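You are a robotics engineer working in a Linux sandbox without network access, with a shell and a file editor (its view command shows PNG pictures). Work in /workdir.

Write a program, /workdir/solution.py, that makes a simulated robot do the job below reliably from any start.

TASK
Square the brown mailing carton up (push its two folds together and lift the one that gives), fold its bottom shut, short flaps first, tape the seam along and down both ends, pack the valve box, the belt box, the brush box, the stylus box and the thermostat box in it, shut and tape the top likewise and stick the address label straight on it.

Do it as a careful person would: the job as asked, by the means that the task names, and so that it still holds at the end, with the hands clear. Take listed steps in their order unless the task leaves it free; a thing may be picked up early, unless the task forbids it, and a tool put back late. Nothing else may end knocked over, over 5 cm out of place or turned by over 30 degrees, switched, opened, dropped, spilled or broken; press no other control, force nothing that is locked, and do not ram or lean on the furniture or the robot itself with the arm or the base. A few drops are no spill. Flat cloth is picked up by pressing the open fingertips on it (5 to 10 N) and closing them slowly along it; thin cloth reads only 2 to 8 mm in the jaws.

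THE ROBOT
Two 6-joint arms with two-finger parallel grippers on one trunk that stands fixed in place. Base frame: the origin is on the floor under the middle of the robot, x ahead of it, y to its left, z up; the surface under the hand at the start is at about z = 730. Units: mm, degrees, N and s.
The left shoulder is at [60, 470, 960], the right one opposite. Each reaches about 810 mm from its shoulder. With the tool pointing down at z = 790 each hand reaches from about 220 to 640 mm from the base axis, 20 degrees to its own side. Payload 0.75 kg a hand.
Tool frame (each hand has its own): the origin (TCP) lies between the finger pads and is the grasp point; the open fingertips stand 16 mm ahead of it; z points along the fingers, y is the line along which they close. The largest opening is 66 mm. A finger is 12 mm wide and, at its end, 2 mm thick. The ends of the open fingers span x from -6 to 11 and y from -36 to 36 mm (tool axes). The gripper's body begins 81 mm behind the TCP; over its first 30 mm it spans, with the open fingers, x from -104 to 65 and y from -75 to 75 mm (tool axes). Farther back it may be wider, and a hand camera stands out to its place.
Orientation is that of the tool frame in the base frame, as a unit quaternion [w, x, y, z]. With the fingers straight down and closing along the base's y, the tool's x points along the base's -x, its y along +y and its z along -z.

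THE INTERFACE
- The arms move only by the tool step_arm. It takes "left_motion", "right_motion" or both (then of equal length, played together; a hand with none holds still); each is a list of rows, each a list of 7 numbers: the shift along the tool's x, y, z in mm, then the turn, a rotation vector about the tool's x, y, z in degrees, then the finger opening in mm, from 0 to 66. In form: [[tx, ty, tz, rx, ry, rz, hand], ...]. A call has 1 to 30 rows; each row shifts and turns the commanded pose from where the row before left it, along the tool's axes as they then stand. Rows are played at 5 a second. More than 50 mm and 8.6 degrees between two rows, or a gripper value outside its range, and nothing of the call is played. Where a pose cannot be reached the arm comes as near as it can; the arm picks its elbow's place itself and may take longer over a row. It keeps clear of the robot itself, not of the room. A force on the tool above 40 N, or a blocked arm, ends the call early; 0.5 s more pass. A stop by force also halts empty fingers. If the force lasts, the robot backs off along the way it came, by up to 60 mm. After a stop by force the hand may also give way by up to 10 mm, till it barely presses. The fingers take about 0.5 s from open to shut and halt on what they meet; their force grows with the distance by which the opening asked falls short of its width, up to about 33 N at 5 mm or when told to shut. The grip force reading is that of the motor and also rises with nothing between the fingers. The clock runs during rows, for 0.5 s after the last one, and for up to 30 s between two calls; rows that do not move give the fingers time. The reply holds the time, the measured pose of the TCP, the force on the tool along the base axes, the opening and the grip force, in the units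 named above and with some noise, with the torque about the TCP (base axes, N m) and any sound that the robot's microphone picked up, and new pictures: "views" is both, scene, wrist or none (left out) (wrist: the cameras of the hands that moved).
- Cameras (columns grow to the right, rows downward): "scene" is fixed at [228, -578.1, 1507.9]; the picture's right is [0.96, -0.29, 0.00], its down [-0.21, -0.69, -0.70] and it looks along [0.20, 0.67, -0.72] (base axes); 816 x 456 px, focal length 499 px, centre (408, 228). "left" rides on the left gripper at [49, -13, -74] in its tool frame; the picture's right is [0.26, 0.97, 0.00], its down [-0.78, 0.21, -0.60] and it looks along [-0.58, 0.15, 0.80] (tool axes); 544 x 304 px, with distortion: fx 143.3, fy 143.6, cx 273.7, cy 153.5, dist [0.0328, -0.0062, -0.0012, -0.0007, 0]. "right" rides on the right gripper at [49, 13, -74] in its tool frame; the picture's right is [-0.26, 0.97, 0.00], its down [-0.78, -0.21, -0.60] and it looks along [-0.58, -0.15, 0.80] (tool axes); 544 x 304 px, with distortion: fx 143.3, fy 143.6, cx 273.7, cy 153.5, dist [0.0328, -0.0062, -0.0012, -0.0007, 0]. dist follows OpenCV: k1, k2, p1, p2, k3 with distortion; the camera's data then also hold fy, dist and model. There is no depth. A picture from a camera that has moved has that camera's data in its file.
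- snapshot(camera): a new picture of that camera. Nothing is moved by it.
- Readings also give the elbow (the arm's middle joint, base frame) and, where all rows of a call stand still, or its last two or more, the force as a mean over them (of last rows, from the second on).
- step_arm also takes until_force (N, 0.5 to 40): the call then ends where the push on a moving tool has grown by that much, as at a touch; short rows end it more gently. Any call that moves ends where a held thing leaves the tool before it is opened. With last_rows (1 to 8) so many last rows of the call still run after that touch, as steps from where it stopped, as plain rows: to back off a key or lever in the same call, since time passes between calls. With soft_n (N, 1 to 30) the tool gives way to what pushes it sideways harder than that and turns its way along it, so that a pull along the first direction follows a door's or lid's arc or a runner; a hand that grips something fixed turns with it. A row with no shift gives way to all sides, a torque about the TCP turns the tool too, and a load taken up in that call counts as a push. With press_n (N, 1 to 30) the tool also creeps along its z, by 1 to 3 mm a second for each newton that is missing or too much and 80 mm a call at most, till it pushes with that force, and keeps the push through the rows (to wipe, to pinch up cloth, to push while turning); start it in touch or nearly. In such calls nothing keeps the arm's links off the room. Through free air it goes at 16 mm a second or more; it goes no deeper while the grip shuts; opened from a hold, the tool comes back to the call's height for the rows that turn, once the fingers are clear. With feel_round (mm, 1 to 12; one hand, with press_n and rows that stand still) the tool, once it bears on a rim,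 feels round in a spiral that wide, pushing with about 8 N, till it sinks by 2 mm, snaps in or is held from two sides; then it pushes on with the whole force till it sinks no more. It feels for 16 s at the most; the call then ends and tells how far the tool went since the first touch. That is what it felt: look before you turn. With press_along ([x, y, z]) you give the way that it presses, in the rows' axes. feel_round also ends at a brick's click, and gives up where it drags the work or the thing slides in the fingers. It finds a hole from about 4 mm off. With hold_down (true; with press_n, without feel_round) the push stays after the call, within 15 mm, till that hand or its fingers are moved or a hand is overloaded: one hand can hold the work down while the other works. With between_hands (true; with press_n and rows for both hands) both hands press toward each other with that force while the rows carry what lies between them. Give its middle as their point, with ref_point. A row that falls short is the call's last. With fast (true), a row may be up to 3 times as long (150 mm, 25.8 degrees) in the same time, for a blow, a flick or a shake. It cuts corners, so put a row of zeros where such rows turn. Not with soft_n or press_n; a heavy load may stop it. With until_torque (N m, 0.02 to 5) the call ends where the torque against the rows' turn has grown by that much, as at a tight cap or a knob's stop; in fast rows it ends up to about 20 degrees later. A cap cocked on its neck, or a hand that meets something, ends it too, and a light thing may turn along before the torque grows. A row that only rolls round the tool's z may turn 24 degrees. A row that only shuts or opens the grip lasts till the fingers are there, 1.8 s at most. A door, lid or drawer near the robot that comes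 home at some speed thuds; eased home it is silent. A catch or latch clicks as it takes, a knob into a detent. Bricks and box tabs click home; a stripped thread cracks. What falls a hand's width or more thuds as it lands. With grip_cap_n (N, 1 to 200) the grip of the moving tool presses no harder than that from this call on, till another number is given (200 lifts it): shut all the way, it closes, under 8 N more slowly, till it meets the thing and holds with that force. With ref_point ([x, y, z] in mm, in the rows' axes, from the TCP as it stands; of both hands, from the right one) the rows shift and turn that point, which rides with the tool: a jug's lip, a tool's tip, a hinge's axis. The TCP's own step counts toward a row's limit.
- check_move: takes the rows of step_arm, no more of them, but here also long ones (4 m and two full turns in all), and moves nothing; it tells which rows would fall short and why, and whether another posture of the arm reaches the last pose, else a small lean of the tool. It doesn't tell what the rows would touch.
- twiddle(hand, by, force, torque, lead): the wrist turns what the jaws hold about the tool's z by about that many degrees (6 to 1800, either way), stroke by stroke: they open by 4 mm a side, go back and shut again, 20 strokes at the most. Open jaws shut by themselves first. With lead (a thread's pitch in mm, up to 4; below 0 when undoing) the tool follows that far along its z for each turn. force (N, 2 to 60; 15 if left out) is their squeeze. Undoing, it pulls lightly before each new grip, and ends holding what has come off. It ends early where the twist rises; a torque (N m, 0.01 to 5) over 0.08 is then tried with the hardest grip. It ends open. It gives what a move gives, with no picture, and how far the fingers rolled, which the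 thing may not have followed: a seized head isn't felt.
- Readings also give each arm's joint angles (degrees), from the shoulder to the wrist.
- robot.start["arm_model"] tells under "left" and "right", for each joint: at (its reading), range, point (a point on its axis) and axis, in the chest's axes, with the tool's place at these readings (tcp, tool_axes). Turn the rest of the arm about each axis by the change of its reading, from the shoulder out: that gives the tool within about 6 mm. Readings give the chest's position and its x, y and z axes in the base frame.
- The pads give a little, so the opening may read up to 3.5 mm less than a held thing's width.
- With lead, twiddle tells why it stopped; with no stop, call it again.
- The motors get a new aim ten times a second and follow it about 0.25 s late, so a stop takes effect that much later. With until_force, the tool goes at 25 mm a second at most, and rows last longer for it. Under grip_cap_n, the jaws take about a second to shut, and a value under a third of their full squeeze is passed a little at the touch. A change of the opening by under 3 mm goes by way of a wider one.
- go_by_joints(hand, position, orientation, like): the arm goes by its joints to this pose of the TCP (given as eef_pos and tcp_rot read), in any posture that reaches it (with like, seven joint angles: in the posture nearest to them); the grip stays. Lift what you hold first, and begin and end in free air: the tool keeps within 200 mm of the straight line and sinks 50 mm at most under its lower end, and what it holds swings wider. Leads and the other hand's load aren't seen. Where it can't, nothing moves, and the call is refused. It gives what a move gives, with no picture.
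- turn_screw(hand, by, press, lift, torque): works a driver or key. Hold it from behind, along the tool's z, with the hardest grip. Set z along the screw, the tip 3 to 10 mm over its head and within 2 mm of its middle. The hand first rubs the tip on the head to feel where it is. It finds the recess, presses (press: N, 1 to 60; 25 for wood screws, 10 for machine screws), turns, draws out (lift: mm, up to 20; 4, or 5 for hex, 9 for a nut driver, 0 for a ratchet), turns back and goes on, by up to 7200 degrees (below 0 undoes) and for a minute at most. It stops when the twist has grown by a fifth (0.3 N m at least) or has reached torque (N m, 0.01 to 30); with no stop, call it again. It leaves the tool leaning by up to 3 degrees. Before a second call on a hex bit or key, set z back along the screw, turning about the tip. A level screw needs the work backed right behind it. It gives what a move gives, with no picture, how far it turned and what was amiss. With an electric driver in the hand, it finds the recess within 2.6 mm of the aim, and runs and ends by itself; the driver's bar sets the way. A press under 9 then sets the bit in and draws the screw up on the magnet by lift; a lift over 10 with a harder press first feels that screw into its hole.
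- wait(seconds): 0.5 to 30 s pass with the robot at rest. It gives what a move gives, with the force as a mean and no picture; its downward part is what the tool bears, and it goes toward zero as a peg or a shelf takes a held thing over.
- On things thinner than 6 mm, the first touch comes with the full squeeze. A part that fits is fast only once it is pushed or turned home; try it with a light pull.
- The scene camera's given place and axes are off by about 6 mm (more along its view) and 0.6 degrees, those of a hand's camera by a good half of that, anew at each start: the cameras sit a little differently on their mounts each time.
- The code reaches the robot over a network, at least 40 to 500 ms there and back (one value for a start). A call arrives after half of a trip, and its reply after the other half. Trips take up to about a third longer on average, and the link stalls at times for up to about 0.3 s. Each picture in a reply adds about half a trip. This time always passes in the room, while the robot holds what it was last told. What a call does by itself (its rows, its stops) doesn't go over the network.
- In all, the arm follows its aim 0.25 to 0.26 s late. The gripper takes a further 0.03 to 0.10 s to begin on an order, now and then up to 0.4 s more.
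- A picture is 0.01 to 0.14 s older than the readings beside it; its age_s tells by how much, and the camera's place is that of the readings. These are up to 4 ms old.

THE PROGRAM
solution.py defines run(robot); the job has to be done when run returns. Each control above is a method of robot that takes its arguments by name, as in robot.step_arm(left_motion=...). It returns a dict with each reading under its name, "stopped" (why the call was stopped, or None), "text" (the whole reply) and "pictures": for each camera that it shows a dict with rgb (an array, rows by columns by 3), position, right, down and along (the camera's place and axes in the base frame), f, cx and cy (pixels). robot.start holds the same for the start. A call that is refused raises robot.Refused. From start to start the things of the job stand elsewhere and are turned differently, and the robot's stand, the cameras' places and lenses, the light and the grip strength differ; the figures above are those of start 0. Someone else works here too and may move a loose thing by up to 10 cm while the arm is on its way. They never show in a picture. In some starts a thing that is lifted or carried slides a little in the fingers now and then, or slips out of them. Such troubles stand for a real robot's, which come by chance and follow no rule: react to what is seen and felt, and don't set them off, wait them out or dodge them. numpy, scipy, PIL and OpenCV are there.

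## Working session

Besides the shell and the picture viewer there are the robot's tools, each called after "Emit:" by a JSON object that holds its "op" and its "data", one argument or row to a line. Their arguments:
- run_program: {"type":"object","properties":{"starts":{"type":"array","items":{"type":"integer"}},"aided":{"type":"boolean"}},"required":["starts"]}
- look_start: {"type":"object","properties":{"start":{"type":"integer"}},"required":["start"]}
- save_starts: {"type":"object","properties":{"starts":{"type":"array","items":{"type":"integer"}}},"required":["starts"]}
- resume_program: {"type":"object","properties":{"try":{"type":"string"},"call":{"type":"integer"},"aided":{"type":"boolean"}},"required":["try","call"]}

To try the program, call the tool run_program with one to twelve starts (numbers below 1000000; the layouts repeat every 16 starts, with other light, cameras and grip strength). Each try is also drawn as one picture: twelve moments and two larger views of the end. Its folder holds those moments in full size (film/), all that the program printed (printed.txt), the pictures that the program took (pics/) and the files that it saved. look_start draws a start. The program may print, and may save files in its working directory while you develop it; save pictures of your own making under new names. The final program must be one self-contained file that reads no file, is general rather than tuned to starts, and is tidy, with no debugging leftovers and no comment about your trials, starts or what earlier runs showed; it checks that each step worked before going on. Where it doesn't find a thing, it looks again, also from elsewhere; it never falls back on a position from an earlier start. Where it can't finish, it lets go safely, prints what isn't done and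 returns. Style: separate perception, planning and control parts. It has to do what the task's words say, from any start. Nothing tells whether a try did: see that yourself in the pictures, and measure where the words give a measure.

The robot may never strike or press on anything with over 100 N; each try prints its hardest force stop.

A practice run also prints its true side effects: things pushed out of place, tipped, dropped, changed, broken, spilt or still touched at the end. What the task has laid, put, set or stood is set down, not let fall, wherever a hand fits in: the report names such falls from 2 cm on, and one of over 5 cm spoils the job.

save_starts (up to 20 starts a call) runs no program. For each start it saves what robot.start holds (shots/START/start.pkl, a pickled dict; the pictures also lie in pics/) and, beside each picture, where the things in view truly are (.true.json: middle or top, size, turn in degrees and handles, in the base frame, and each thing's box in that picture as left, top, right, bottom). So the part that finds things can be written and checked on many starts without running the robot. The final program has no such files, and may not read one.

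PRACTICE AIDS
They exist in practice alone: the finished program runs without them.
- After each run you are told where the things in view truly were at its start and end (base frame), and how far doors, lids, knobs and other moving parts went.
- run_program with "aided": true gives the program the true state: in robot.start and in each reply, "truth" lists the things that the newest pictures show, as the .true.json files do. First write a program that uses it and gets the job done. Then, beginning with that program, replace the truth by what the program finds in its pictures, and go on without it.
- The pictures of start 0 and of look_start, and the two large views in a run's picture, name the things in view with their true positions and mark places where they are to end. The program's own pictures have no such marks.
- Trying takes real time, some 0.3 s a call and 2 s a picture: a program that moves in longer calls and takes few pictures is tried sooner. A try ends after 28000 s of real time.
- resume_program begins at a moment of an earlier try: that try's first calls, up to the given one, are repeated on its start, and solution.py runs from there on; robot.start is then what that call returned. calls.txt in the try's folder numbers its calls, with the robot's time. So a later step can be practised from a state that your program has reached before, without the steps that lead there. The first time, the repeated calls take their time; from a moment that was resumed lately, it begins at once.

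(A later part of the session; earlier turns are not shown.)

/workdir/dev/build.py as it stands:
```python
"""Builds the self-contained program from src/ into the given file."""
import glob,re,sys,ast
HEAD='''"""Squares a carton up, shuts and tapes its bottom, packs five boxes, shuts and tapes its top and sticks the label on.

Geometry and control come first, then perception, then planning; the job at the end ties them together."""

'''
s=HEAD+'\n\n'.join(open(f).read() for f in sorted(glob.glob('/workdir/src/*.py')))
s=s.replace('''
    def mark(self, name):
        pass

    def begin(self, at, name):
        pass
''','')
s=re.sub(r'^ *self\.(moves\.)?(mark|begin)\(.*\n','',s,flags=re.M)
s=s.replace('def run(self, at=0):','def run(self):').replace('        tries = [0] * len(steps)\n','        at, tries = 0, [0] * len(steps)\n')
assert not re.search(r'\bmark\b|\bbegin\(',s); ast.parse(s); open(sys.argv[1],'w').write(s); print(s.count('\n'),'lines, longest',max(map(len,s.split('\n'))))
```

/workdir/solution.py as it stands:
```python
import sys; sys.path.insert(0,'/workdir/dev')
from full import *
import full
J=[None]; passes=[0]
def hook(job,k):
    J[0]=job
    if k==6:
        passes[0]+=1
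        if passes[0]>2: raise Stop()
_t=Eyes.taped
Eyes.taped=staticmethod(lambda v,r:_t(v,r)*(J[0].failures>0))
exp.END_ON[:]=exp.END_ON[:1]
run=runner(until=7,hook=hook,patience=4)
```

```bash
cd /workdir/dev; python3 build.py /workdir/solution.py; wc /workdir/solution.py; grep -n "mark(\|truth\|pickle\|open(" /workdir/solution.py | head; python3 -m pyflakes /workdir/solution.py 2>&1 | head; cp /workdir/solution.py /workdir/solution_v9.py; rm -rf /workdir/src_v9; cp -r /workdir/src /workdir/src_v9; python3 -c "
import importlib.util,sys
s=importlib.util.spec_from_file_location('s','/workdir/solution.py'); m=importlib.util.module_from_spec(s); s.loader.exec_module(m); print('ok',m.run)"; diff /workdir/solution_v8.py /workdir/solution.py
```

```text
1959 lines, longest 132
  1959  12349 100422 /workdir/solution.py
python3.13: No module named pyflakes
ok <function run at 0x7fbfaa7d8220>
4a5
> from contextlib import suppress
282a284,289
>     def call(self, control, **arguments):
>         try:
>             self.reply = getattr(self.robot, control)(**arguments)
>         except self.robot.Refused as refusal:
>             raise Trouble(refusal)
> 
311,312c318
<         arm = self.arms[hand]
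<         now = self.joints(hand)
---
>         arm, now = self.arms[hand], self.joints(hand)
314,317c320,322
<         arm.q, arm.aim = q, Way(*forward(hand, q))
<         arm.drag, arm.bias = np.clip((q - now) / 0.25, -1, 1), np.zeros(6)
<         told = q - arm.offset + arm.lead(q, arm.aim, arm.drag)
<         arm.command = p, R = forward(hand, told)
---
>         aim, drag, arm.bias = Way(*forward(hand, q)), np.clip((q - now) / 0.25, -1, 1), np.zeros(6)
>         told = q - arm.offset + arm.lead(q, aim, drag)
>         p, R = forward(hand, told)
320,321c325,326
<         self.reply = self.robot.go_by_joints(hand=hand, position=p.tolist(), orientation=[w, x, y, z],
<                                              like=like.tolist())
---
>         self.call('go_by_joints', hand=hand, position=p.tolist(), orientation=[w, x, y, z], like=like.tolist())
>         arm.q, arm.aim, arm.drag, arm.command = q, aim, drag, (p, R)
323c328
<     def play(self, steps, still=0, **options):
---
>     def play(self, steps, still=0):
329,330c334,335
<             self.reply = self.robot.step_arm(**{hand + '_motion': [row for row, _ in r] for hand, r in part.items()},
<                                              **options)
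---
>             self.call('step_arm', **{hand + '_motion': [row for row, _ in r] for hand, r in part.items()})
>             short = 'out of reach' in self.reply['text']
334,336c339
<             if self.reply['stopped']:
<                 for hand in part:
<                     arm = self.arms[hand]
---
>                 if self.reply['stopped'] or short:
337a341
>             if self.reply['stopped']:
339c343
<             if 'out of reach' in self.reply['text']:
---
>             if short:
381c385
<         self.reply = self.robot.wait(seconds=seconds)
---
>         self.call('wait', seconds=seconds)
801c805
<     def confirm(self, views, shape, place):
---
>     def confirm(self, views, shape, place, within):
803,804c807,809
<         seen, fitting, count = self.match(views, shape, place, 12, 6)
<         return seen if fitting >= 0.3 and seen.gap(place, min(shape.high[0], 120)) < 14 else None
---
>         seen, fitting, count = self.match(views, shape, place, within - 2, within / 2.4)
>         gap = seen.gap(place, min(shape.high[0], 120))
>         return seen if gap < within and fitting >= (0.3 if gap < 14 else 0.5) else None
814c819
<         path = np.array([s for s in range(-148, 149, 4) if abs(abs(s) - 113.5) > 7], float)
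---
>         path = np.array([s for s in range(-148, 149, 4) if abs(abs(s) - 113.5) > 4], float)
824c829
<             taped |= clear & (middle > np.maximum(near, far) + 0.1)
---
>             taped |= clear & (middle > np.maximum(near, far) + 0.06)
1041c1046
<         self.gun_from = None        # while the gun is held: the place from which it was lifted
---
>         self.gun_home = None        # the place from which the gun was first lifted
1044c1049
<         self.box_lost = self.label_held = False
---
>         self.gun_held = self.box_lost = self.label_held = False
1072c1077
<                     try:
---
>                     with suppress(Trouble):
1074,1076c1079,1080
<                     except Trouble:
<                         continue
<             self.body.anchor(hand)
---
>             with suppress(Trouble):
>                 self.body.anchor(hand)
1085c1089
<                 if self.gun_from and body.width('right') > 15:
---
>                 if self.gun_held and body.width('right') > 15:
1093c1097
<         self.gun_from = self.box_from = None
---
>         self.gun_held, self.box_from = False, None
1247d1250
<         hands = self.clasp(vec(0, 20 * loaded, 0), (0, 0))
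1250c1253,1256
<         self.enter(hands, start + 110 * Z, carton.yaw, 0, (10, 45), 35, 0, wrist_up=['left'])
---
>         above = (start + 110 * Z, carton.yaw, 0, (10, 45), 35, 0)
>         hands = max((self.clasp(vec(0, 20 * loaded - nearer, 0), (0, 0)) for nearer in (0, 20, 40)),
>                     key=lambda make: min(ease('right', make(1, *above)), -8))
>         self.enter(hands, *above, wrist_up=['left'])
1460,1462c1466,1472
<         body.move(right=grasp.moved(60 * Z))
<         body.settle('right')
<         start, grasp, held = self.gun_grasp(last_look(), body.arms['right'].q)
---
>         for _ in range(3):
>             body.move(right=grasp.moved(60 * Z))
>             body.settle('right')
>             before, gun = gun, last_look(gun)
>             start, grasp, held = self.gun_grasp(gun, body.arms['right'].q)
>             if gun.gap(before) < 12:
>                 break
1469c1479
<         self.gun_from = held
---
>         self.gun_held, self.gun_home = True, self.gun_home or held
1481,1482c1491,1492
<         grasp_as_read = forward('right', self.gun_grasp(self.gun_from)[0] - body.arms['right'].offset)[0]
<         place = Place(self.gun_from.origin + max(GUN_NEAREST - grasp_as_read[0], 0) * X, self.gun_from.yaw)
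---
>         grasp_as_read = forward('right', self.gun_grasp(self.gun_home)[0] - body.arms['right'].offset)[0]
>         place = Place(self.gun_home.origin + max(GUN_NEAREST - grasp_as_read[0], 0) * X, self.gun_home.yaw)
1493c1503
<         self.gun_from = None
---
>         self.gun_held = False
1498c1508
<     def tape(self, rim):
---
>     def tape(self, rim, mending):
1533c1543,1544
<             """Rolls along a wall, pressing with this torque. If no tape is heard to come off, it tries again to either side."""
---
>             """Rolls along a wall, pressing with this torque. If no tape is heard to come off, it tries again to either side.
>             Gives the height at which it ends."""
1544a1556,1559
>                 heard = ' '.join(sounds)
>                 if lean and 'rip' in heard and (mending or 'snap' in heard):
>                     z = 14      # a strip that has snapped has left the corner bare, so the roller goes back up over it
>                     roll((u, z, lean, 0, pry))
1546,1547c1561,1562
<                 if 'rip' in ' '.join(sounds):
<                     return
---
>                 if 'rip' in heard:
>                     return z
1569,1570c1584,1585
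<         roll((-101, 12, 9, 9))
<         roll((-102, 16, 12), (-113, 20, 30), (-131, 15, 45), (-141, -2, 50), (-139, -17, 50), speed=6,
---
>         roll((-106 - 3 * mending, 12, 9, 9))
>         roll((-105, 16, 12), (-115, 20, 30), (-131, 15, 45), (-141, -2, 50), (-139, -17, 50), speed=6,
1573c1588
<         stroke(0.62, -126, 50, (-16, -10, -33, -50), (5, 9, 11, 13), 20 * left_end)
---
>         end = stroke(0.62, -126, 50, (-16, -13, -33, -50), (5, 9, 11, 13), 20 * left_end)
1575c1590
<         body.move(right=[roller(-152, -42, 42, 0, 13), roller(-165, 35, 35), roller(-100, 75, 0)], speed=12)
---
>         body.move(right=[roller(-152, end + 8, 42, 0, 13), roller(-165, 35, 35), roller(-100, 75, 0)], speed=12)
1643a1659,1660
> TRIES = 6
> TAPE_PASSES = [(0, 0.96), (0, 0.96), (-6, 0.93), (6, 0.93), (-10, 0.85), (10, 0.85)]      # mm off the seam, least share to be taped
1719c1736
<         for k, viewpoint in enumerate(VIEWPOINTS):
---
>         for k, viewpoint in enumerate(np.roll(VIEWPOINTS, -self.failures, axis=0)):
1742c1759
<     def last_look(self, shape, place, *cameras):
---
>     def last_look(self, shape, place, *cameras, within=14):
1744c1761
<         seen = self.eyes.confirm(self.eyes.shoot(*cameras), shape, place)
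---
>         seen = self.eyes.confirm(self.eyes.shoot(*cameras), shape, place, within)
1832,1834c1849,1851
<         gun = self.see('right', GUN)
<         self.moves.take_gun(gun, lambda: self.last_look(GUN, gun, 'right'))
<         self.moves.tape(self.rim)
---
>         self.moves.take_gun(self.see('right', GUN), lambda place: self.last_look(GUN, place, 'right', within=36))
>         sidestep, wanted = TAPE_PASSES[self.failures]
>         self.moves.tape(self.rim.shifted(0, sidestep, 0), self.failures > 0)
1838d1854
<         wanted = 0.93 if self.failures < 3 else 0.7
1929c1945
<             except (Trouble, self.body.robot.Refused) as trouble:
---
>             except Trouble as trouble:
1933c1949
<                 if tries[at] == 4:
---
>                 if tries[at] == TRIES:
```

Emit:
{"op": "run_program", "data": {
  "starts": [80,81,82,83,84,85,86,87,88,89,90,91]
}}

```text
start 80: the program ran to its end; ended at 1033 s after 512 calls; force stops 0; side effects: none; picture: runs/081_start80/film.png
truly, at the start (base frame, mm): brown mailing carton middle [394.0, 5.0, 732.0], turned -94.0 degrees; valve box middle [498.0, 416.0, 758.0], turned -32.0 degrees; brown mailing carton inside top [350.0, 8.0, 813.0], turned -94.0 degrees; belt box middle [446.0, 312.0, 751.0], turned -32.0 degrees; brush box middle [392.0, 477.0, 753.0], turned -32.0 degrees; stylus box middle [358.0, 361.0, 750.0], turned -32.0 degrees; thermostat box middle [294.0, 418.0, 755.0], turned -32.0 degrees; address label middle [545.0, -254.0, 805.0], turned -104.0 degrees; brown mailing carton left bottom flap middle [309.0, 40.0, 738.0], turned to 0.0 degrees (shut 90.0, open 0.0); brown mailing carton front bottom flap middle [303.0, 11.0, 732.0], turned to 0.0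 degrees (shut 90.0, open 0.0); brown mailing carton left wall middle [396.0, 35.0, 738.0], turned to 2.0 degrees (shut 90.0, open 0.0); brown mailing carton back wall middle [383.0, -155.0, 741.0], turned to 178.0 degrees (shut 90.0, open 0.0); brown mailing carton back bottom flap middle [292.0, -149.0, 741.0], turned to 0.0 degrees (shut 90.0, open 0.0); order board middle [397.0, 401.0, 734.0], turned -122.0 degrees; brown mailing carton left top flap middle [483.0, 29.0, 738.0], turned to 0.0 degrees (shut 90.0, open 0.0); brown mailing carton front top flap middle [485.0, -2.0, 732.0], turned to 0.0 degrees (shut 90.0, open 0.0)
truly, at the end (base frame, mm): address label middle [321.0, 50.0, 835.0], turned 6.0 degrees; brown mailing carton left top flap middle [354.0, 130.0, 829.0], turned to 89.9 degrees (shut 90.0, open 0.0); brown mailing carton left wall middle [348.0, 170.0, 782.0], turned to 87.7 degrees (shut 90.0, open 0.0)
truly, parts that move: brown mailing carton left bottom flap turns from 90 (shut) to 0 (open) degrees: 0 at the start, 0 to 157.3 on the way, 89.7 at the end; brown mailing carton front bottom flap turns from 90 (shut) to 0 (open) degrees: 0 at the start, -54.7 to 90.6 on the way, 90 at the end; brown mailing carton left wall turns from 90 (shut) to 0 (open) degrees: 2 at the start, 2 to 112 on the way, 87.7 at the end; brown mailing carton back wall turns from 90 (shut) to 0 (open) degrees: 178 at the start, 45 to 178 on the way, 92.3 at the end; brown mailing carton back bottom flap turns from 90 (shut) to 0 (open) degrees: 0 at the start, -57.9 to 90.4 on the way, 90 at the end; brown mailing carton left top flap turns from 90 (shut) to 0 (open) degrees: 0 at the start, 0 to 130.8 on the way, 89.9 at the end; brown mailing carton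 front top flap turns from 90 (shut) to 0 (open) degrees: 0 at the start, -94.9 to 90.3 on the way, 90.2 at the end; brown mailing carton back top flap turns from 90 (shut) to 0 (open) degrees: 0 at the start, -94 to 90.3 on the way, 90.2 at the end
The carton is packed, taped and labelled.

start 81: the program ran to its end; ended at 1187 s after 523 calls; force stops 0; side effects: none; picture: runs/081_start81/film.png
truly, at the start (base frame, mm): brown mailing carton middle [476.0, 92.0, 732.0], turned -97.0 degrees; valve box middle [419.0, 458.0, 758.0], turned 91.0 degrees; brown mailing carton inside top [432.0, 97.0, 813.0], turned -97.0 degrees; belt box middle [534.0, 471.0, 751.0], turned 91.0 degrees; brush box middle [426.0, 335.0, 753.0], turned 91.0 degrees; stylus box middle [542.0, 371.0, 750.0], turned 91.0 degrees; thermostat box middle [529.0, 287.0, 755.0], turned 91.0 degrees; address label middle [659.0, -230.0, 805.0], turned -90.0 degrees; brown mailing carton back bottom flap middle [367.0, -56.0, 741.0], turned to 0.0 degrees (shut 90.0, open 0.0); brown mailing carton right bottom flap middle [367.0, -87.0, 735.0], turned to -0.0 degrees (shut 90.0, open 0.0); brown mailing carton front bottom flap middle [386.0, 103.0, 732.0], turned to 0.0 degrees (shut 90.0, open 0.0); brown mailing carton left bottom flap middle [393.0, 132.0, 738.0], turned to 0.0 degrees (shut 90.0, open 0.0); brown mailing carton back wall middle [457.0, -67.0, 741.0], turned to 178.0 degrees (shut 90.0, open 0.0); brown mailing carton right wall middle [454.0, -97.0, 735.0], turned to 2.0 degrees (shut 90.0, open 0.0); order board middle [487.0, 382.0, 734.0], turned 1.0 degrees; brown mailing carton left wall middle [480.0, 122.0, 738.0], turned to 2.0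 degrees (shut 90.0, open 0.0)
truly, at the end (base frame, mm): brown mailing carton middle [457.0, 57.0, 782.0], turned -82.0 degrees; address label middle [334.0, 38.0, 835.0], turned 8.0 degrees; brown mailing carton left top flap middle [368.0, 112.0, 829.0], turned to 89.9 degrees (shut 90.0, open 0.0)
truly, parts that move: brown mailing carton back bottom flap turns from 90 (shut) to 0 (open) degrees: 0 at the start, -53.9 to 90.6 on the way, 90 at the end; brown mailing carton right bottom flap turns from 90 (shut) to 0 (open) degrees: -0 at the start, -0 to 154 on the way, 89.7 at the end; brown mailing carton front bottom flap turns from 90 (shut) to 0 (open) degrees: 0 at the start, -51 to 91 on the way, 90 at the end; brown mailing carton left bottom flap turns from 90 (shut) to 0 (open) degrees: 0 at the start, 0 to 157.9 on the way, 89.7 at the end; brown mailing carton back wall turns from 90 (shut) to 0 (open) degrees: 178 at the start, 45 to 178 on the way, 92.3 at the end; brown mailing carton right wall turns from 90 (shut) to 0 (open) degrees: 2 at the start, 2 to 135 on the way, 87.7 at the end; brown mailing carton left wall turns from 90 (shut) to 0 (open) degrees: 2 at the start, 2 to 109.6 on the way, 87.7 at the end; brown mailing carton left top flap turns from 90 (shut) to 0 (open) degrees: 0 at the start, 0 to 130.8 on the way, 89.9 at the end
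The carton is packed, taped and labelled.

start 82: the program ran to its end; ended at 1198 s after 573 calls; force stops 0; side effects: none; picture: runs/081_start82/film.png
truly, at the start (base frame, mm): brown mailing carton middle [327.0, -16.0, 732.0], turned -93.0 degrees; valve box middle [292.0, 283.0, 758.0], turned 178.0 degrees; brown mailing carton inside top [283.0, -14.0, 813.0], turned -93.0 degrees; belt box middle [287.0, 400.0, 751.0], turned 178.0 degrees; brush box middle [415.0, 282.0, 753.0], turned 178.0 degrees; stylus box middle [387.0, 400.0, 750.0], turned 178.0 degrees; thermostat box middle [471.0, 382.0, 755.0], turned 178.0 degrees; address label middle [509.0, -280.0, 805.0], turned -90.0 degrees; brown mailing carton left wall middle [329.0, 14.0, 738.0], turned to 2.0 degrees (shut 90.0, open 0.0); brown mailing carton left top flap middle [416.0, 9.0, 738.0], turned to 0.0 degrees (shut 90.0, open 0.0); brown mailing carton front top flap middle [418.0, -22.0, 732.0], turned to 0.0 degrees (shut 90.0, open 0.0); brown mailing carton left bottom flap middle [241.0, 18.0, 738.0], turned to 0.0 degrees (shut 90.0, open 0.0); brown mailing carton back wall middle [318.0, -176.0, 741.0], turned to 178.0 degrees (shut 90.0, open 0.0); brown mailing carton front bottom flap middle [236.0, -11.0, 732.0], turned to 0.0 degrees (shut 90.0, open 0.0); brown mailing carton back top flap middle [409.0, -181.0, 741.0], turned to 0.0 degrees (shut 90.0, open 0.0); brown mailing carton back bottom flap middle [227.0, -171.0, 741.0], turned to 0.0 degrees (shut 90.0, open 0.0)
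truly, at the end (base frame, mm): address label middle [299.0, 63.0, 835.0], turned 1.0 degrees; brown mailing carton left top flap middle [348.0, 136.0, 829.0], turned to 89.9 degrees (shut 90.0, open 0.0); red tape gun middle [375.0, -431.0, 759.0], turned -3.0 degrees; brown mailing carton left wall middle [346.0, 177.0, 782.0], turned to 87.7 degrees (shut 90.0, open 0.0)
truly, parts that move: brown mailing carton left wall turns from 90 (shut) to 0 (open) degrees: 2 at the start, 2 to 109.8 on the way, 87.7 at the end; brown mailing carton left top flap turns from 90 (shut) to 0 (open) degrees: 0 at the start, 0 to 130.7 on the way, 89.9 at the end; brown mailing carton front top flap turns from 90 (shut) to 0 (open) degrees: 0 at the start, -93.8 to 90.3 on the way, 90.2 at the end; brown mailing carton left bottom flap turns from 90 (shut) to 0 (open) degrees: 0 at the start, 0 to 157.9 on the way, 89.7 at the end; brown mailing carton back wall turns from 90 (shut) to 0 (open) degrees: 178 at the start, 45 to 178 on the way, 92.4 at the end; brown mailing carton front bottom flap turns from 90 (shut) to 0 (open) degrees: 0 at the start, -48.8 to 90.8 on the way, 90 at the end; brown mailing carton back top flap turns from 90 (shut) to 0 (open) degrees: 0 at the start, -92.6 to 90.3 on the way, 90.2 at the end; brown mailing carton back bottom flap turns from 90 (shut) to 0 (open) degrees: 0 at the start, -53 to 90.4 on the way, 90 at the end
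Trouble with "tape the bottom": the tape does not cover the seam and its ends
The carton is packed, taped and labelled.

start 83: the program ran to its end; ended at 1049 s after 538 calls; force stops 0; side effects: none; picture: runs/081_start83/film.png
truly, at the start (base frame, mm): brown mailing carton middle [374.0, -16.0, 732.0], turned -67.0 degrees; valve box middle [319.0, 285.0, 758.0], turned -175.0 degrees; brown mailing carton inside top [333.0, -34.0, 813.0], turned -67.0 degrees; belt box middle [299.0, 400.0, 751.0], turned -175.0 degrees; brush box middle [441.0, 300.0, 753.0], turned -175.0 degrees; stylus box middle [398.0, 414.0, 750.0], turned -175.0 degrees; thermostat box middle [483.0, 406.0, 755.0], turned -175.0 degrees; address label middle [550.0, -310.0, 805.0], turned -97.0 degrees; order board middle [391.0, 358.0, 734.0], turned 95.0 degrees; brown mailing carton left bottom flap middle [282.0, -23.0, 738.0], turned to 0.0 degrees (shut 90.0, open 0.0); brown mailing carton front bottom flap middle [290.0, -52.0, 732.0], turned to 0.0 degrees (shut 90.0, open 0.0); brown mailing carton left wall middle [362.0, 11.0, 738.0], turned to 2.0 degrees (shut 90.0, open 0.0); brown mailing carton back bottom flap middle [353.0, -199.0, 741.0], turned to 0.0 degrees (shut 90.0, open 0.0); brown mailing carton back wall middle [437.0, -163.0, 741.0], turned to 178.0 degrees (shut 90.0, open 0.0); brown mailing carton left top flap middle [442.0, 46.0, 738.0], turned to 0.0 degrees (shut 90.0, open 0.0); brown mailing carton front top flap middle [458.0, 20.0, 732.0], turned to 0.0 degrees (shut 90.0, open 0.0)
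truly, at the end (base frame, mm): address label middle [313.0, 54.0, 835.0], turned 8.0 degrees; brown mailing carton left top flap middle [350.0, 133.0, 829.0], turned to 90.0 degrees (shut 90.0, open 0.0); red tape gun middle [432.0, -476.0, 759.0], turned 6.0 degrees; brown mailing carton left wall middle [343.0, 173.0, 782.0], turned to 87.6 degrees (shut 90.0, open 0.0); order board middle [391.0, 358.0, 734.0], turned 95.0 degrees
truly, parts that move: brown mailing carton left bottom flap turns from 90 (shut) to 0 (open) degrees: 0 at the start, 0 to 156.7 on the way, 89.7 at the end; brown mailing carton front bottom flap turns from 90 (shut) to 0 (open) degrees: 0 at the start, -48.4 to 90.7 on the way, 90.3 at the end; brown mailing carton left wall turns from 90 (shut) to 0 (open) degrees: 2 at the start, 2 to 135 on the way, 87.6 at the end; brown mailing carton back bottom flap turns from 90 (shut) to 0 (open) degrees: 0 at the start, -58.7 to 90.4 on the way, 90 at the end; brown mailing carton back wall turns from 90 (shut) to 0 (open) degrees: 178 at the start, 45 to 178 on the way, 92.4 at the end; brown mailing carton left top flap turns from 90 (shut) to 0 (open) degrees: 0 at the start, 0 to 130.8 on the way, 90 at the end; brown mailing carton front top flap turns from 90 (shut) to 0 (open) degrees: 0 at the start, -91.9 to 90.3 on the way, 90.2 at the end; brown mailing carton back top flap turns from 90 (shut) to 0 (open) degrees: 0 at the start, -93.4 to 90.3 on the way, 90.2 at the end
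The carton is packed, taped and labelled.

start 84: the program ran to its end; ended at 1003 s after 489 calls; force stops 0; side effects: none; picture: runs/081_start84/film.png
truly, at the start (base frame, mm): brown mailing carton middle [361.0, 42.0, 732.0], turned -97.0 degrees; valve box middle [292.0, 395.0, 758.0], turned 121.0 degrees; brown mailing carton inside top [317.0, 47.0, 813.0], turned -97.0 degrees; belt box middle [387.0, 463.0, 751.0], turned 121.0 degrees; brush box middle [359.0, 292.0, 753.0], turned 121.0 degrees; stylus box middle [442.0, 380.0, 750.0], turned 121.0 degrees; thermostat box middle [473.0, 300.0, 755.0], turned 121.0 degrees; address label middle [559.0, -280.0, 805.0], turned -90.0 degrees; brown mailing carton front bottom flap middle [271.0, 53.0, 732.0], turned to 0.0 degrees (shut 90.0, open 0.0); brown mailing carton left bottom flap middle [278.0, 83.0, 738.0], turned to 0.0 degrees (shut 90.0, open 0.0); brown mailing carton back bottom flap middle [250.0, -105.0, 741.0], turned to 0.0 degrees (shut 90.0, open 0.0); brown mailing carton left wall middle [365.0, 71.0, 738.0], turned to 2.0 degrees (shut 90.0, open 0.0); brown mailing carton back wall middle [341.0, -117.0, 741.0], turned to 178.0 degrees (shut 90.0, open 0.0); brown mailing carton left top flap middle [452.0, 60.0, 738.0], turned to 0.0 degrees (shut 90.0, open 0.0); brown mailing carton front top flap middle [452.0, 30.0, 732.0], turned to 0.0 degrees (shut 90.0, open 0.0); brown mailing carton back top flap middle [431.0, -129.0, 741.0], turned to 0.0 degrees (shut 90.0, open 0.0)
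truly, at the end (base frame, mm): address label middle [312.0, 16.0, 835.0], turned 4.0 degrees; brown mailing carton left top flap middle [350.0, 91.0, 829.0], turned to 90.0 degrees (shut 90.0, open 0.0)
truly, parts that move: brown mailing carton front bottom flap turns from 90 (shut) to 0 (open) degrees: 0 at the start, -54.8 to 90.7 on the way, 90 at the end; brown mailing carton left bottom flap turns from 90 (shut) to 0 (open) degrees: 0 at the start, 0 to 156.6 on the way, 89.7 at the end; brown mailing carton back bottom flap turns from 90 (shut) to 0 (open) degrees: 0 at the start, -58 to 90.4 on the way, 90 at the end; brown mailing carton left wall turns from 90 (shut) to 0 (open) degrees: 2 at the start, 2 to 110.4 on the way, 87.6 at the end; brown mailing carton back wall turns from 90 (shut) to 0 (open) degrees: 178 at the start, 45 to 178 on the way, 92.4 at the end; brown mailing carton left top flap turns from 90 (shut) to 0 (open) degrees: 0 at the start, 0 to 130.8 on the way, 90 at the end; brown mailing carton front top flap turns from 90 (shut) to 0 (open) degrees: 0 at the start, -88.5 to 90.3 on the way, 90.2 at the end; brown mailing carton back top flap turns from 90 (shut) to 0 (open) degrees: 0 at the start, -95.5 to 90.3 on the way, 90.2 at the end
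The carton is packed, taped and labelled.

start 85: the program ran to its end; ended at 1143 s after 562 calls; force stops 0; side effects: none; picture: runs/081_start85/film.png
truly, at the start (base frame, mm): brown mailing carton middle [367.0, -19.0, 732.0], turned -81.0 degrees; valve box middle [282.0, 302.0, 758.0], turned 172.0 degrees; brown mailing carton inside top [323.0, -25.0, 813.0], turned -81.0 degrees; belt box middle [288.0, 419.0, 751.0], turned 172.0 degrees; brush box middle [404.0, 289.0, 753.0], turned 172.0 degrees; stylus box middle [388.0, 410.0, 750.0], turned 172.0 degrees; thermostat box middle [469.0, 383.0, 755.0], turned 172.0 degrees; address label middle [559.0, -330.0, 805.0], turned -90.0 degrees; order board middle [368.0, 357.0, 734.0], turned 82.0 degrees; brown mailing carton left wall middle [363.0, 11.0, 738.0], turned to 2.0 degrees (shut 90.0, open 0.0); brown mailing carton back wall middle [391.0, -177.0, 741.0], turned to 178.0 degrees (shut 90.0, open 0.0); brown mailing carton front bottom flap middle [277.0, -32.0, 732.0], turned to 0.0 degrees (shut 90.0, open 0.0); brown mailing carton left bottom flap middle [276.0, -2.0, 738.0], turned to 0.0 degrees (shut 90.0, open 0.0); brown mailing carton back bottom flap middle [301.0, -190.0, 741.0], turned to 0.0 degrees (shut 90.0, open 0.0); brown mailing carton front top flap middle [457.0, -5.0, 732.0], turned to 0.0 degrees (shut 90.0, open 0.0); brown mailing carton left top flap middle [449.0, 24.0, 738.0], turned to 0.0 degrees (shut 90.0, open 0.0)
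truly, at the end (base frame, mm): address label middle [311.0, 50.0, 836.0], turned 10.0 degrees; brown mailing carton left top flap middle [344.0, 129.0, 829.0], turned to 89.9 degrees (shut 90.0, open 0.0); red tape gun middle [412.0, -498.0, 759.0], turned 4.0 degrees; brown mailing carton left wall middle [335.0, 169.0, 782.0], turned to 87.7 degrees (shut 90.0, open 0.0); order board middle [368.0, 357.0, 734.0], turned 82.0 degrees
truly, parts that move: brown mailing carton left wall turns from 90 (shut) to 0 (open) degrees: 2 at the start, 2 to 135 on the way, 87.7 at the end; brown mailing carton back wall turns from 90 (shut) to 0 (open) degrees: 178 at the start, 45 to 178 on the way, 92.3 at the end; brown mailing carton front bottom flap turns from 90 (shut) to 0 (open) degrees: 0 at the start, -49.8 to 90.7 on the way, 90 at the end; brown mailing carton left bottom flap turns from 90 (shut) to 0 (open) degrees: 0 at the start, 0 to 157.2 on the way, 89.7 at the end; brown mailing carton back bottom flap turns from 90 (shut) to 0 (open) degrees: 0 at the start, -56.4 to 90.4 on the way, 90 at the end; brown mailing carton front top flap turns from 90 (shut) to 0 (open) degrees: 0 at the start, -94.7 to 90.3 on the way, 90.2 at the end; brown mailing carton left top flap turns from 90 (shut) to 0 (open) degrees: 0 at the start, 0 to 130.9 on the way, 89.9 at the end; brown mailing carton back top flap turns from 90 (shut) to 0 (open) degrees: 0 at the start, -95.3 to 90.3 on the way, 90 at the end
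Trouble with "pack the stylus box": it has been moved
The carton is packed, taped and labelled.

start 86: the program ran to its end; ended at 1085 s after 535 calls; force stops 0; side effects: none; picture: runs/081_start86/film.png
truly, at the start (base frame, mm): brown mailing carton middle [406.0, 33.0, 732.0], turned -68.0 degrees; valve box middle [353.0, 308.0, 758.0], turned 168.0 degrees; brown mailing carton inside top [364.0, 16.0, 813.0], turned -68.0 degrees; belt box middle [367.0, 423.0, 751.0], turned 168.0 degrees; brush box middle [474.0, 286.0, 753.0], turned 168.0 degrees; stylus box middle [466.0, 407.0, 750.0], turned 168.0 degrees; thermostat box middle [545.0, 375.0, 755.0], turned 168.0 degrees; address label middle [609.0, -280.0, 805.0], turned -90.0 degrees; brown mailing carton left bottom flap middle [313.0, 28.0, 738.0], turned to 0.0 degrees (shut 90.0, open 0.0); order board middle [443.0, 356.0, 734.0], turned 78.0 degrees; brown mailing carton front bottom flap middle [321.0, -1.0, 732.0], turned to 0.0 degrees (shut 90.0, open 0.0); brown mailing carton left wall middle [394.0, 61.0, 738.0], turned to 2.0 degrees (shut 90.0, open 0.0); brown mailing carton back bottom flap middle [382.0, -149.0, 741.0], turned to 0.0 degrees (shut 90.0, open 0.0); brown mailing carton back wall middle [466.0, -115.0, 741.0], turned to 178.0 degrees (shut 90.0, open 0.0); brown mailing carton left top flap middle [475.0, 94.0, 738.0], turned to 0.0 degrees (shut 90.0, open 0.0); brown mailing carton front top flap middle [490.0, 68.0, 732.0], turned to 0.0 degrees (shut 90.0, open 0.0)
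truly, at the end (base frame, mm): brown mailing carton middle [434.0, 78.0, 782.0], turned -80.0 degrees; address label middle [315.0, 48.0, 835.0], turned 10.0 degrees; brown mailing carton left top flap middle [343.0, 131.0, 829.0], turned to 90.0 degrees (shut 90.0, open 0.0); brown mailing carton left wall middle [334.0, 171.0, 782.0], turned to 87.7 degrees (shut 90.0, open 0.0)
truly, parts that move: brown mailing carton left bottom flap turns from 90 (shut) to 0 (open) degrees: 0 at the start, 0 to 156.8 on the way, 89.7 at the end; brown mailing carton front bottom flap turns from 90 (shut) to 0 (open) degrees: 0 at the start, -50.4 to 90.9 on the way, 90 at the end; brown mailing carton left wall turns from 90 (shut) to 0 (open) degrees: 2 at the start, 2 to 111.1 on the way, 87.7 at the end; brown mailing carton back bottom flap turns from 90 (shut) to 0 (open) degrees: 0 at the start, -58.2 to 90.5 on the way, 90 at the end; brown mailing carton back wall turns from 90 (shut) to 0 (open) degrees: 178 at the start, 45 to 178 on the way, 92.3 at the end; brown mailing carton left top flap turns from 90 (shut) to 0 (open) degrees: 0 at the start, 0 to 130.9 on the way, 90 at the end; brown mailing carton front top flap turns from 90 (shut) to 0 (open) degrees: 0 at the start, -95.2 to 90.3 on the way, 90.2 at the end; brown mailing carton back top flap turns from 90 (shut) to 0 (open) degrees: 0 at the start, -96 to 90.3 on the way, 90.2 at the end
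The carton is packed, taped and labelled.

start 87: the program ran to its end; ended at 1199 s after 534 calls; force stops 0; side effects: none; picture: runs/081_start87/film.png
truly, at the start (base frame, mm): brown mailing carton middle [490.0, 105.0, 732.0], turned -90.0 degrees; valve box middle [430.0, 458.0, 758.0], turned 98.0 degrees; brown mailing carton inside top [445.0, 105.0, 813.0], turned -90.0 degrees; belt box middle [543.0, 484.0, 751.0], turned 98.0 degrees; brush box middle [451.0, 337.0, 753.0], turned 98.0 degrees; stylus box middle [562.0, 386.0, 750.0], turned 98.0 degrees; thermostat box middle [559.0, 300.0, 755.0], turned 98.0 degrees; address label middle [659.0, -230.0, 805.0], turned -90.0 degrees; brown mailing carton back bottom flap middle [399.0, -55.0, 741.0], turned to 0.0 degrees (shut 90.0, open 0.0); order board middle [506.0, 390.0, 734.0], turned 8.0 degrees; brown mailing carton left bottom flap middle [403.0, 135.0, 738.0], turned to 0.0 degrees (shut 90.0, open 0.0); brown mailing carton front bottom flap middle [399.0, 105.0, 732.0], turned to 0.0 degrees (shut 90.0, open 0.0); brown mailing carton back wall middle [490.0, -55.0, 741.0], turned to 178.0 degrees (shut 90.0, open 0.0); brown mailing carton left wall middle [490.0, 135.0, 738.0], turned to 2.0 degrees (shut 90.0, open 0.0); brown mailing carton left top flap middle [577.0, 135.0, 738.0], turned to 0.0 degrees (shut 90.0, open 0.0); brown mailing carton back top flap middle [581.0, -55.0, 741.0], turned to 0.0 degrees (shut 90.0, open 0.0)
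truly, at the end (base frame, mm): address label middle [335.0, 38.0, 835.0], turned 9.0 degrees; brown mailing carton left top flap middle [367.0, 115.0, 829.0], turned to 89.9 degrees (shut 90.0, open 0.0)
truly, parts that move: brown mailing carton back bottom flap turns from 90 (shut) to 0 (open) degrees: 0 at the start, -57.1 to 90.9 on the way, 90 at the end; brown mailing carton left bottom flap turns from 90 (shut) to 0 (open) degrees: 0 at the start, 0 to 157.7 on the way, 89.7 at the end; brown mailing carton front bottom flap turns from 90 (shut) to 0 (open) degrees: 0 at the start, -47.6 to 90.9 on the way, 90 at the end; brown mailing carton back wall turns from 90 (shut) to 0 (open) degrees: 178 at the start, 45 to 178 on the way, 92.3 at the end; brown mailing carton left wall turns from 90 (shut) to 0 (open) degrees: 2 at the start, 2 to 135 on the way, 87.7 at the end; brown mailing carton left top flap turns from 90 (shut) to 0 (open) degrees: 0 at the start, 0 to 130.8 on the way, 89.9 at the end; brown mailing carton back top flap turns from 90 (shut) to 0 (open) degrees: 0 at the start, -94.1 to 90.3 on the way, 90.2 at the end; brown mailing carton front top flap turns from 90 (shut) to 0 (open) degrees: 0 at the start, -94.9 to 90.3 on the way, 90.2 at the end
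The carton is packed, taped and labelled.

start 88: the program ran to its end; ended at 1128 s after 532 calls; force stops 0; side effects: none; picture: runs/081_start88/film.png
truly, at the start (base frame, mm): brown mailing carton middle [406.0, 18.0, 732.0], turned -87.0 degrees; valve box middle [535.0, 421.0, 758.0], turned 2.0 degrees; brown mailing carton inside top [362.0, 16.0, 813.0], turned -87.0 degrees; belt box middle [549.0, 306.0, 751.0], turned 2.0 degrees; brush box middle [412.0, 413.0, 753.0], turned 2.0 degrees; stylus box middle [449.0, 297.0, 750.0], turned 2.0 degrees; thermostat box middle [365.0, 309.0, 755.0], turned 2.0 degrees; address label middle [597.0, -277.0, 805.0], turned -92.0 degrees; order board middle [459.0, 353.0, 734.0], turned -88.0 degrees; brown mailing carton back bottom flap middle [325.0, -147.0, 741.0], turned to 0.0 degrees (shut 90.0, open 0.0); brown mailing carton front bottom flap middle [315.0, 13.0, 732.0], turned to 0.0 degrees (shut 90.0, open 0.0); brown mailing carton left bottom flap middle [317.0, 43.0, 738.0], turned to 0.0 degrees (shut 90.0, open 0.0); brown mailing carton right bottom flap middle [330.0, -177.0, 735.0], turned to -0.0 degrees (shut 90.0, open 0.0); brown mailing carton back wall middle [416.0, -141.0, 741.0], turned to 178.0 degrees (shut 90.0, open 0.0); brown mailing carton left wall middle [404.0, 48.0, 738.0], turned to 2.0 degrees (shut 90.0, open 0.0); brown mailing carton right wall middle [418.0, -171.0, 735.0], turned to 2.0 degrees (shut 90.0, open 0.0)
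truly, at the end (base frame, mm): brown mailing carton middle [444.0, 78.0, 782.0], turned -80.0 degrees; address label middle [324.0, 54.0, 835.0], turned 9.0 degrees; brown mailing carton left top flap middle [354.0, 132.0, 829.0], turned to 89.9 degrees (shut 90.0, open 0.0); brown mailing carton left wall middle [345.0, 171.0, 782.0], turned to 87.7 degrees (shut 90.0, open 0.0)
truly, parts that move: brown mailing carton back bottom flap turns from 90 (shut) to 0 (open) degrees: 0 at the start, -59.6 to 90.4 on the way, 90 at the end; brown mailing carton front bottom flap turns from 90 (shut) to 0 (open) degrees: 0 at the start, -54.4 to 90.9 on the way, 90.2 at the end; brown mailing carton left bottom flap turns from 90 (shut) to 0 (open) degrees: 0 at the start, 0 to 157.6 on the way, 89.8 at the end; brown mailing carton right bottom flap turns from 90 (shut) to 0 (open) degrees: -0 at the start, -0 to 153.8 on the way, 89.8 at the end; brown mailing carton back wall turns from 90 (shut) to 0 (open) degrees: 178 at the start, 45 to 178 on the way, 92.3 at the end; brown mailing carton left wall turns from 90 (shut) to 0 (open) degrees: 2 at the start, 2 to 112.3 on the way, 87.7 at the end; brown mailing carton right wall turns from 90 (shut) to 0 (open) degrees: 2 at the start, 2 to 135 on the way, 87.7 at the end; brown mailing carton left top flap turns from 90 (shut) to 0 (open) degrees: 0 at the start, 0 to 130.7 on the way, 89.9 at the end
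Trouble with "pack the valve box": it has been moved
The carton is packed, taped and labelled.

start 89: the program ran to its end; ended at 1388 s after 641 calls; force stops 0; side effects: none; picture: runs/081_start89/film.png
truly, at the start (base frame, mm): brown mailing carton middle [390.0, 55.0, 732.0], turned -90.0 degrees; valve box middle [315.0, 469.0, 758.0], turned 87.0 degrees; brown mailing carton inside top [345.0, 55.0, 813.0], turned -90.0 degrees; belt box middle [431.0, 474.0, 751.0], turned 87.0 degrees; brush box middle [313.0, 346.0, 753.0], turned 87.0 degrees; stylus box middle [431.0, 373.0, 750.0], turned 87.0 degrees; thermostat box middle [412.0, 290.0, 755.0], turned 87.0 degrees; address label middle [559.0, -280.0, 805.0], turned -90.0 degrees; brown mailing carton front bottom flap middle [299.0, 55.0, 732.0], turned to 0.0 degrees (shut 90.0, open 0.0); brown mailing carton left bottom flap middle [303.0, 85.0, 738.0], turned to 0.0 degrees (shut 90.0, open 0.0); brown mailing carton back bottom flap middle [299.0, -105.0, 741.0], turned to 0.0 degrees (shut 90.0, open 0.0); brown mailing carton left wall middle [390.0, 85.0, 738.0], turned to 2.0 degrees (shut 90.0, open 0.0); brown mailing carton back wall middle [390.0, -105.0, 741.0], turned to 178.0 degrees (shut 90.0, open 0.0); brown mailing carton left top flap middle [477.0, 85.0, 738.0], turned to 0.0 degrees (shut 90.0, open 0.0); brown mailing carton front top flap middle [481.0, 55.0, 732.0], turned to 0.0 degrees (shut 90.0, open 0.0); brown mailing carton back top flap middle [481.0, -105.0, 741.0], turned to 0.0 degrees (shut 90.0, open 0.0)
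truly, at the end (base frame, mm): address label middle [309.0, 49.0, 835.0], turned 7.0 degrees; brown mailing carton left top flap middle [342.0, 119.0, 829.0], turned to 89.9 degrees (shut 90.0, open 0.0)
truly, parts that move: brown mailing carton front bottom flap turns from 90 (shut) to 0 (open) degrees: 0 at the start, -45.1 to 90.6 on the way, 90 at the end; brown mailing carton left bottom flap turns from 90 (shut) to 0 (open) degrees: 0 at the start, 0 to 156.4 on the way, 89.7 at the end; brown mailing carton back bottom flap turns from 90 (shut) to 0 (open) degrees: 0 at the start, -53 to 90.4 on the way, 90 at the end; brown mailing carton left wall turns from 90 (shut) to 0 (open) degrees: 2 at the start, 2 to 112.8 on the way, 87.6 at the end; brown mailing carton back wall turns from 90 (shut) to 0 (open) degrees: 178 at the start, 45 to 178 on the way, 92.4 at the end; brown mailing carton left top flap turns from 90 (shut) to 0 (open) degrees: 0 at the start, 0 to 130.9 on the way, 89.9 at the end; brown mailing carton front top flap turns from 90 (shut) to 0 (open) degrees: 0 at the start, -87.2 to 90.3 on the way, 90.2 at the end; brown mailing carton back top flap turns from 90 (shut) to 0 (open) degrees: 0 at the start, -95.4 to 90.3 on the way, 90.1 at the end
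Trouble with "tape the bottom": the tape does not cover the seam and its ends
Trouble with "pack the brush box": it has been moved
The carton is packed, taped and labelled.

start 90: the program ran to its end; ended at 1034 s after 502 calls; force stops 0; side effects: none; picture: runs/081_start90/film.png
truly, at the start (base frame, mm): brown mailing carton middle [490.0, 105.0, 732.0], turned -90.0 degrees; valve box middle [413.0, 364.0, 758.0], turned 170.0 degrees; brown mailing carton inside top [445.0, 105.0, 813.0], turned -90.0 degrees; belt box middle [423.0, 480.0, 751.0], turned 170.0 degrees; brush box middle [534.0, 346.0, 753.0], turned 170.0 degrees; stylus box middle [523.0, 467.0, 750.0], turned 170.0 degrees; thermostat box middle [603.0, 437.0, 755.0], turned 170.0 degrees; address label middle [659.0, -230.0, 805.0], turned -90.0 degrees; order board middle [501.0, 415.0, 734.0], turned 80.0 degrees; brown mailing carton back bottom flap middle [399.0, -55.0, 741.0], turned to 0.0 degrees (shut 90.0, open 0.0); brown mailing carton right bottom flap middle [403.0, -85.0, 735.0], turned to -0.0 degrees (shut 90.0, open 0.0); brown mailing carton front bottom flap middle [399.0, 105.0, 732.0], turned to 0.0 degrees (shut 90.0, open 0.0); brown mailing carton left bottom flap middle [403.0, 135.0, 738.0], turned to 0.0 degrees (shut 90.0, open 0.0); brown mailing carton back wall middle [490.0, -55.0, 741.0], turned to 178.0 degrees (shut 90.0, open 0.0); brown mailing carton right wall middle [490.0, -85.0, 735.0], turned to 2.0 degrees (shut 90.0, open 0.0); brown mailing carton left wall middle [490.0, 135.0, 738.0], turned to 2.0 degrees (shut 90.0, open 0.0)
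truly, at the end (base frame, mm): brown mailing carton middle [459.0, 76.0, 782.0], turned -81.0 degrees; address label middle [342.0, 52.0, 835.0], turned 9.0 degrees; brown mailing carton left top flap middle [369.0, 132.0, 829.0], turned to 89.9 degrees (shut 90.0, open 0.0); brown mailing carton left wall middle [362.0, 172.0, 782.0], turned to 87.7 degrees (shut 90.0, open 0.0)
truly, parts that move: brown mailing carton back bottom flap turns from 90 (shut) to 0 (open) degrees: 0 at the start, -55.6 to 90.9 on the way, 90 at the end; brown mailing carton right bottom flap turns from 90 (shut) to 0 (open) degrees: -0 at the start, -0 to 153.6 on the way, 89.7 at the end; brown mailing carton front bottom flap turns from 90 (shut) to 0 (open) degrees: 0 at the start, -48.3 to 90.8 on the way, 90 at the end; brown mailing carton left bottom flap turns from 90 (shut) to 0 (open) degrees: 0 at the start, 0 to 157.1 on the way, 89.7 at the end; brown mailing carton back wall turns from 90 (shut) to 0 (open) degrees: 178 at the start, 45 to 178 on the way, 92.3 at the end; brown mailing carton right wall turns from 90 (shut) to 0 (open) degrees: 2 at the start, 2 to 135 on the way, 87.7 at the end; brown mailing carton left wall turns from 90 (shut) to 0 (open) degrees: 2 at the start, 2 to 111.6 on the way, 87.7 at the end; brown mailing carton left top flap turns from 90 (shut) to 0 (open) degrees: 0 at the start, 0 to 130.8 on the way, 89.9 at the end
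The carton is packed, taped and labelled.

start 91: the program ran to its end; ended at 1077 s after 508 calls; force stops 0; side effects: none; picture: runs/081_start91/film.png
truly, at the start (base frame, mm): brown mailing carton middle [437.0, 1.0, 732.0], turned -123.0 degrees; valve box middle [432.0, 454.0, 758.0], turned 16.0 degrees; brown mailing carton inside top [400.0, 26.0, 813.0], turned -123.0 degrees; belt box middle [475.0, 346.0, 751.0], turned 16.0 degrees; brush box middle [315.0, 416.0, 753.0], turned 16.0 degrees; stylus box middle [380.0, 313.0, 750.0], turned 16.0 degrees; thermostat box middle [295.0, 304.0, 755.0], turned 16.0 degrees; address label middle [550.0, -327.0, 805.0], turned -91.0 degrees; order board middle [376.0, 369.0, 734.0], turned -74.0 degrees; brown mailing carton back bottom flap middle [273.0, -82.0, 741.0], turned to 0.0 degrees (shut 90.0, open 0.0); brown mailing carton front bottom flap middle [361.0, 51.0, 732.0], turned to 0.0 degrees (shut 90.0, open 0.0); brown mailing carton right bottom flap middle [260.0, -110.0, 735.0], turned to -0.0 degrees (shut 90.0, open 0.0); brown mailing carton left bottom flap middle [381.0, 74.0, 738.0], turned to 0.0 degrees (shut 90.0, open 0.0); brown mailing carton back wall middle [350.0, -133.0, 741.0], turned to 178.0 degrees (shut 90.0, open 0.0); brown mailing carton right wall middle [333.0, -158.0, 735.0], turned to 2.0 degrees (shut 90.0, open 0.0); brown mailing carton left wall middle [454.0, 26.0, 738.0], turned to 2.0 degrees (shut 90.0, open 0.0)
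truly, at the end (base frame, mm): address label middle [322.0, 46.0, 835.0], turned 10.0 degrees; brown mailing carton left top flap middle [349.0, 124.0, 829.0], turned to 89.9 degrees (shut 90.0, open 0.0); brown mailing carton left wall middle [341.0, 164.0, 782.0], turned to 87.6 degrees (shut 90.0, open 0.0); red tape gun middle [452.0, -479.0, 759.0], turned -12.0 degrees
truly, parts that move: brown mailing carton back bottom flap turns from 90 (shut) to 0 (open) degrees: 0 at the start, -54.2 to 90.5 on the way, 90 at the end; brown mailing carton front bottom flap turns from 90 (shut) to 0 (open) degrees: 0 at the start, -49 to 91 on the way, 90 at the end; brown mailing carton right bottom flap turns from 90 (shut) to 0 (open) degrees: -0 at the start, -0 to 154.3 on the way, 89.7 at the end; brown mailing carton left bottom flap turns from 90 (shut) to 0 (open) degrees: 0 at the start, 0 to 157.3 on the way, 89.8 at the end; brown mailing carton back wall turns from 90 (shut) to 0 (open) degrees: 178 at the start, 45 to 178 on the way, 92.4 at the end; brown mailing carton right wall turns from 90 (shut) to 0 (open) degrees: 2 at the start, 2 to 135 on the way, 87.6 at the end; brown mailing carton left wall turns from 90 (shut) to 0 (open) degrees: 2 at the start, 2 to 108.9 on the way, 87.6 at the end; brown mailing carton back top flap turns from 90 (shut) to 0 (open) degrees: 0 at the start, -96.2 to 90.3 on the way, 90.2 at the end
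The carton is packed, taped and labelled.
```

```bash
cd /workdir/dev; cat tapes.py; cat endon.py | head -40; cat rp.py; cmp /workdir/solution.py /workdir/solution_v9.py && echo same; for s in 80 81 82 83 84 85 86 87 88 89 90 91; do echo -n "$s: "; ls ../runs/081_start$s/pics/*.png | wc -l; done
```

```text
"""tapes.py RUN...: after each taping, both ends enlarged"""
import sys,cv2,glob,numpy as np
from endon import groups
ims=[]
for r in sys.argv[1:]:
    for a,b,g in groups(r):
        if not g: continue
        pair=[]
        for n in g[0]:
            f=glob.glob(f'/workdir/runs/{r}/pics/{n:03d}_*.png')[0]; i=cv2.imread(f)[0:150,195:355]; i=cv2.resize(i,None,fx=1.7,fy=1.7,interpolation=cv2.INTER_CUBIC)[::-1,::-1].copy()
            cv2.putText(i,f'{r[-2:]} {n} {f[:-4].split("_")[-1]} x{len(g)}',(2,14),0,.55,(0,255,255) if len(g)<3 else (0,0,255),2); pair.append(i)
        ims.append(np.hstack(pair))
while len(ims)%3: ims.append(ims[0]*0)
cv2.imwrite('/workdir/viz/m.png',np.vstack([np.hstack(ims[i:i+3]) for i in range(0,len(ims),3)]))
"""endon.py RUN...: lists the pairs of pictures taken after the gun was put back"""
import sys,glob,json,numpy as np
def groups(run):
    fs=sorted(glob.glob(f'/workdir/runs/{run}/pics/*.png'),key=lambda f:int(f.split('/')[-1].split('_')[0])); seq=[(int(f.split('/')[-1].split('_')[0]),f[:-4].split('_')[-1],json.load(open(f[:-4]+'.json'))) for f in fs]
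    out=[]; i=0
    ready=lambda j:j['position'][1]<-350 and j['position'][2]>1000 and j['along'][2]>-0.3
    while i<len(seq)-1:
        if seq[i][1]=='right' and seq[i-1][1]=='right' and ready(seq[i][2]) and ready(seq[i-1][2]):
            g=[]; k=i+1
            while k+1<len(seq) and seq[k][1]=='left' and seq[k+1][0]==seq[k][0]+1 and (not g or seq[k][0]-g[-1][1]<=5): g.append((seq[k][0],seq[k+1][0])); k+=2
            out.append((seq[i-1][0],seq[i][0],g))
        i+=1
    return out
if __name__=='__main__':
    for r in sys.argv[1:]: print(r,groups(r))
"""rp.py scale cols RUN:n,n : raw pictures of built runs"""
import sys,glob,cv2,numpy as np
s=float(sys.argv[1]); cols=int(sys.argv[2]); ims=[]
for a in sys.argv[3:]:
    a,*crop=a.split('@'); run,ns=a.split(':')
    for n in map(int,ns.split(',')):
        for f in glob.glob(f'/workdir/runs/{run}/pics/{n:03d}_*.png'):
            i=cv2.imread(f)
            if crop: x0,y0,x1,y1=map(int,crop[0].split(',')); i=i[y0:y1,x0:x1]
            i=cv2.resize(i,None,fx=s,fy=s,interpolation=cv2.INTER_CUBIC if s>1 else cv2.INTER_AREA); cv2.putText(i,f.split('/')[3][-7:]+' '+f.split('/')[-1][:-4],(2,12),0,.45,(0,255,255),1); ims.append(i)
h=max(i.shape[0] for i in ims); w=max(i.shape[1] for i in ims); ims=[np.pad(i,((0,h-i.shape[0]),(0,w-i.shape[1]),(0,0))) for i in ims]
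while len(ims)%cols: ims.append(ims[0]*0)
cv2.imwrite('/workdir/viz/m.png',np.vstack([np.hstack(ims[i:i+cols]) for i in range(0,len(ims),cols)]))
same
80: 85
81: 83
82: 92
83: 91
84: 83
85: 89
86: 85
87: 100
88: 89
89: 102
90: 83
91: 84
```

```bash
cd /workdir/dev; python3 endon.py $(for s in 80 81 82 83 84 85 86 87 88 89 90 91; do echo 081_start$s; done); python3 tapes.py 081_start80 081_start81 081_start82 081_start83 081_start84 081_start85; cp ../viz/m.png ../viz/t081a.png; python3 tapes.py 081_start86 081_start87 081_start88 081_start89 081_start90 081_start91; cp ../viz/m.png ../viz/t081b.png
```

```text
081_start80 [(199, 229, [(242, 243)]), (461, 490, [(502, 503)])]
081_start81 [(197, 248, [(262, 263)]), (473, 504, [(517, 518)])]
081_start82 [(180, 209, [(223, 224), (227, 228), (231, 232)]), (265, 294, [(307, 308)]), (529, 557, [(569, 570)])]
081_start83 [(218, 248, [(262, 263)]), (487, 517, [(530, 531)])]
081_start84 [(196, 225, [(238, 239)]), (440, 468, [(481, 482)])]
081_start85 [(205, 233, [(248, 249)]), (495, 541, [(555, 556)])]
081_start86 [(196, 243, [(257, 258)]), (484, 511, [(525, 526)])]
081_start87 [(230, 259, [(272, 273)]), (487, 515, [(528, 529)])]
081_start88 [(201, 230, [(244, 245)]), (483, 511, [(525, 526)])]
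081_start89 [(206, 249, [(263, 264), (268, 269), (272, 273)]), (309, 338, [(352, 353)]), (583, 624, [(638, 639)])]
081_start90 [(200, 230, [(243, 244)]), (451, 479, [(492, 493)])]
081_start91 [(201, 231, [(245, 246)]), (457, 488, [(500, 501)])]
```

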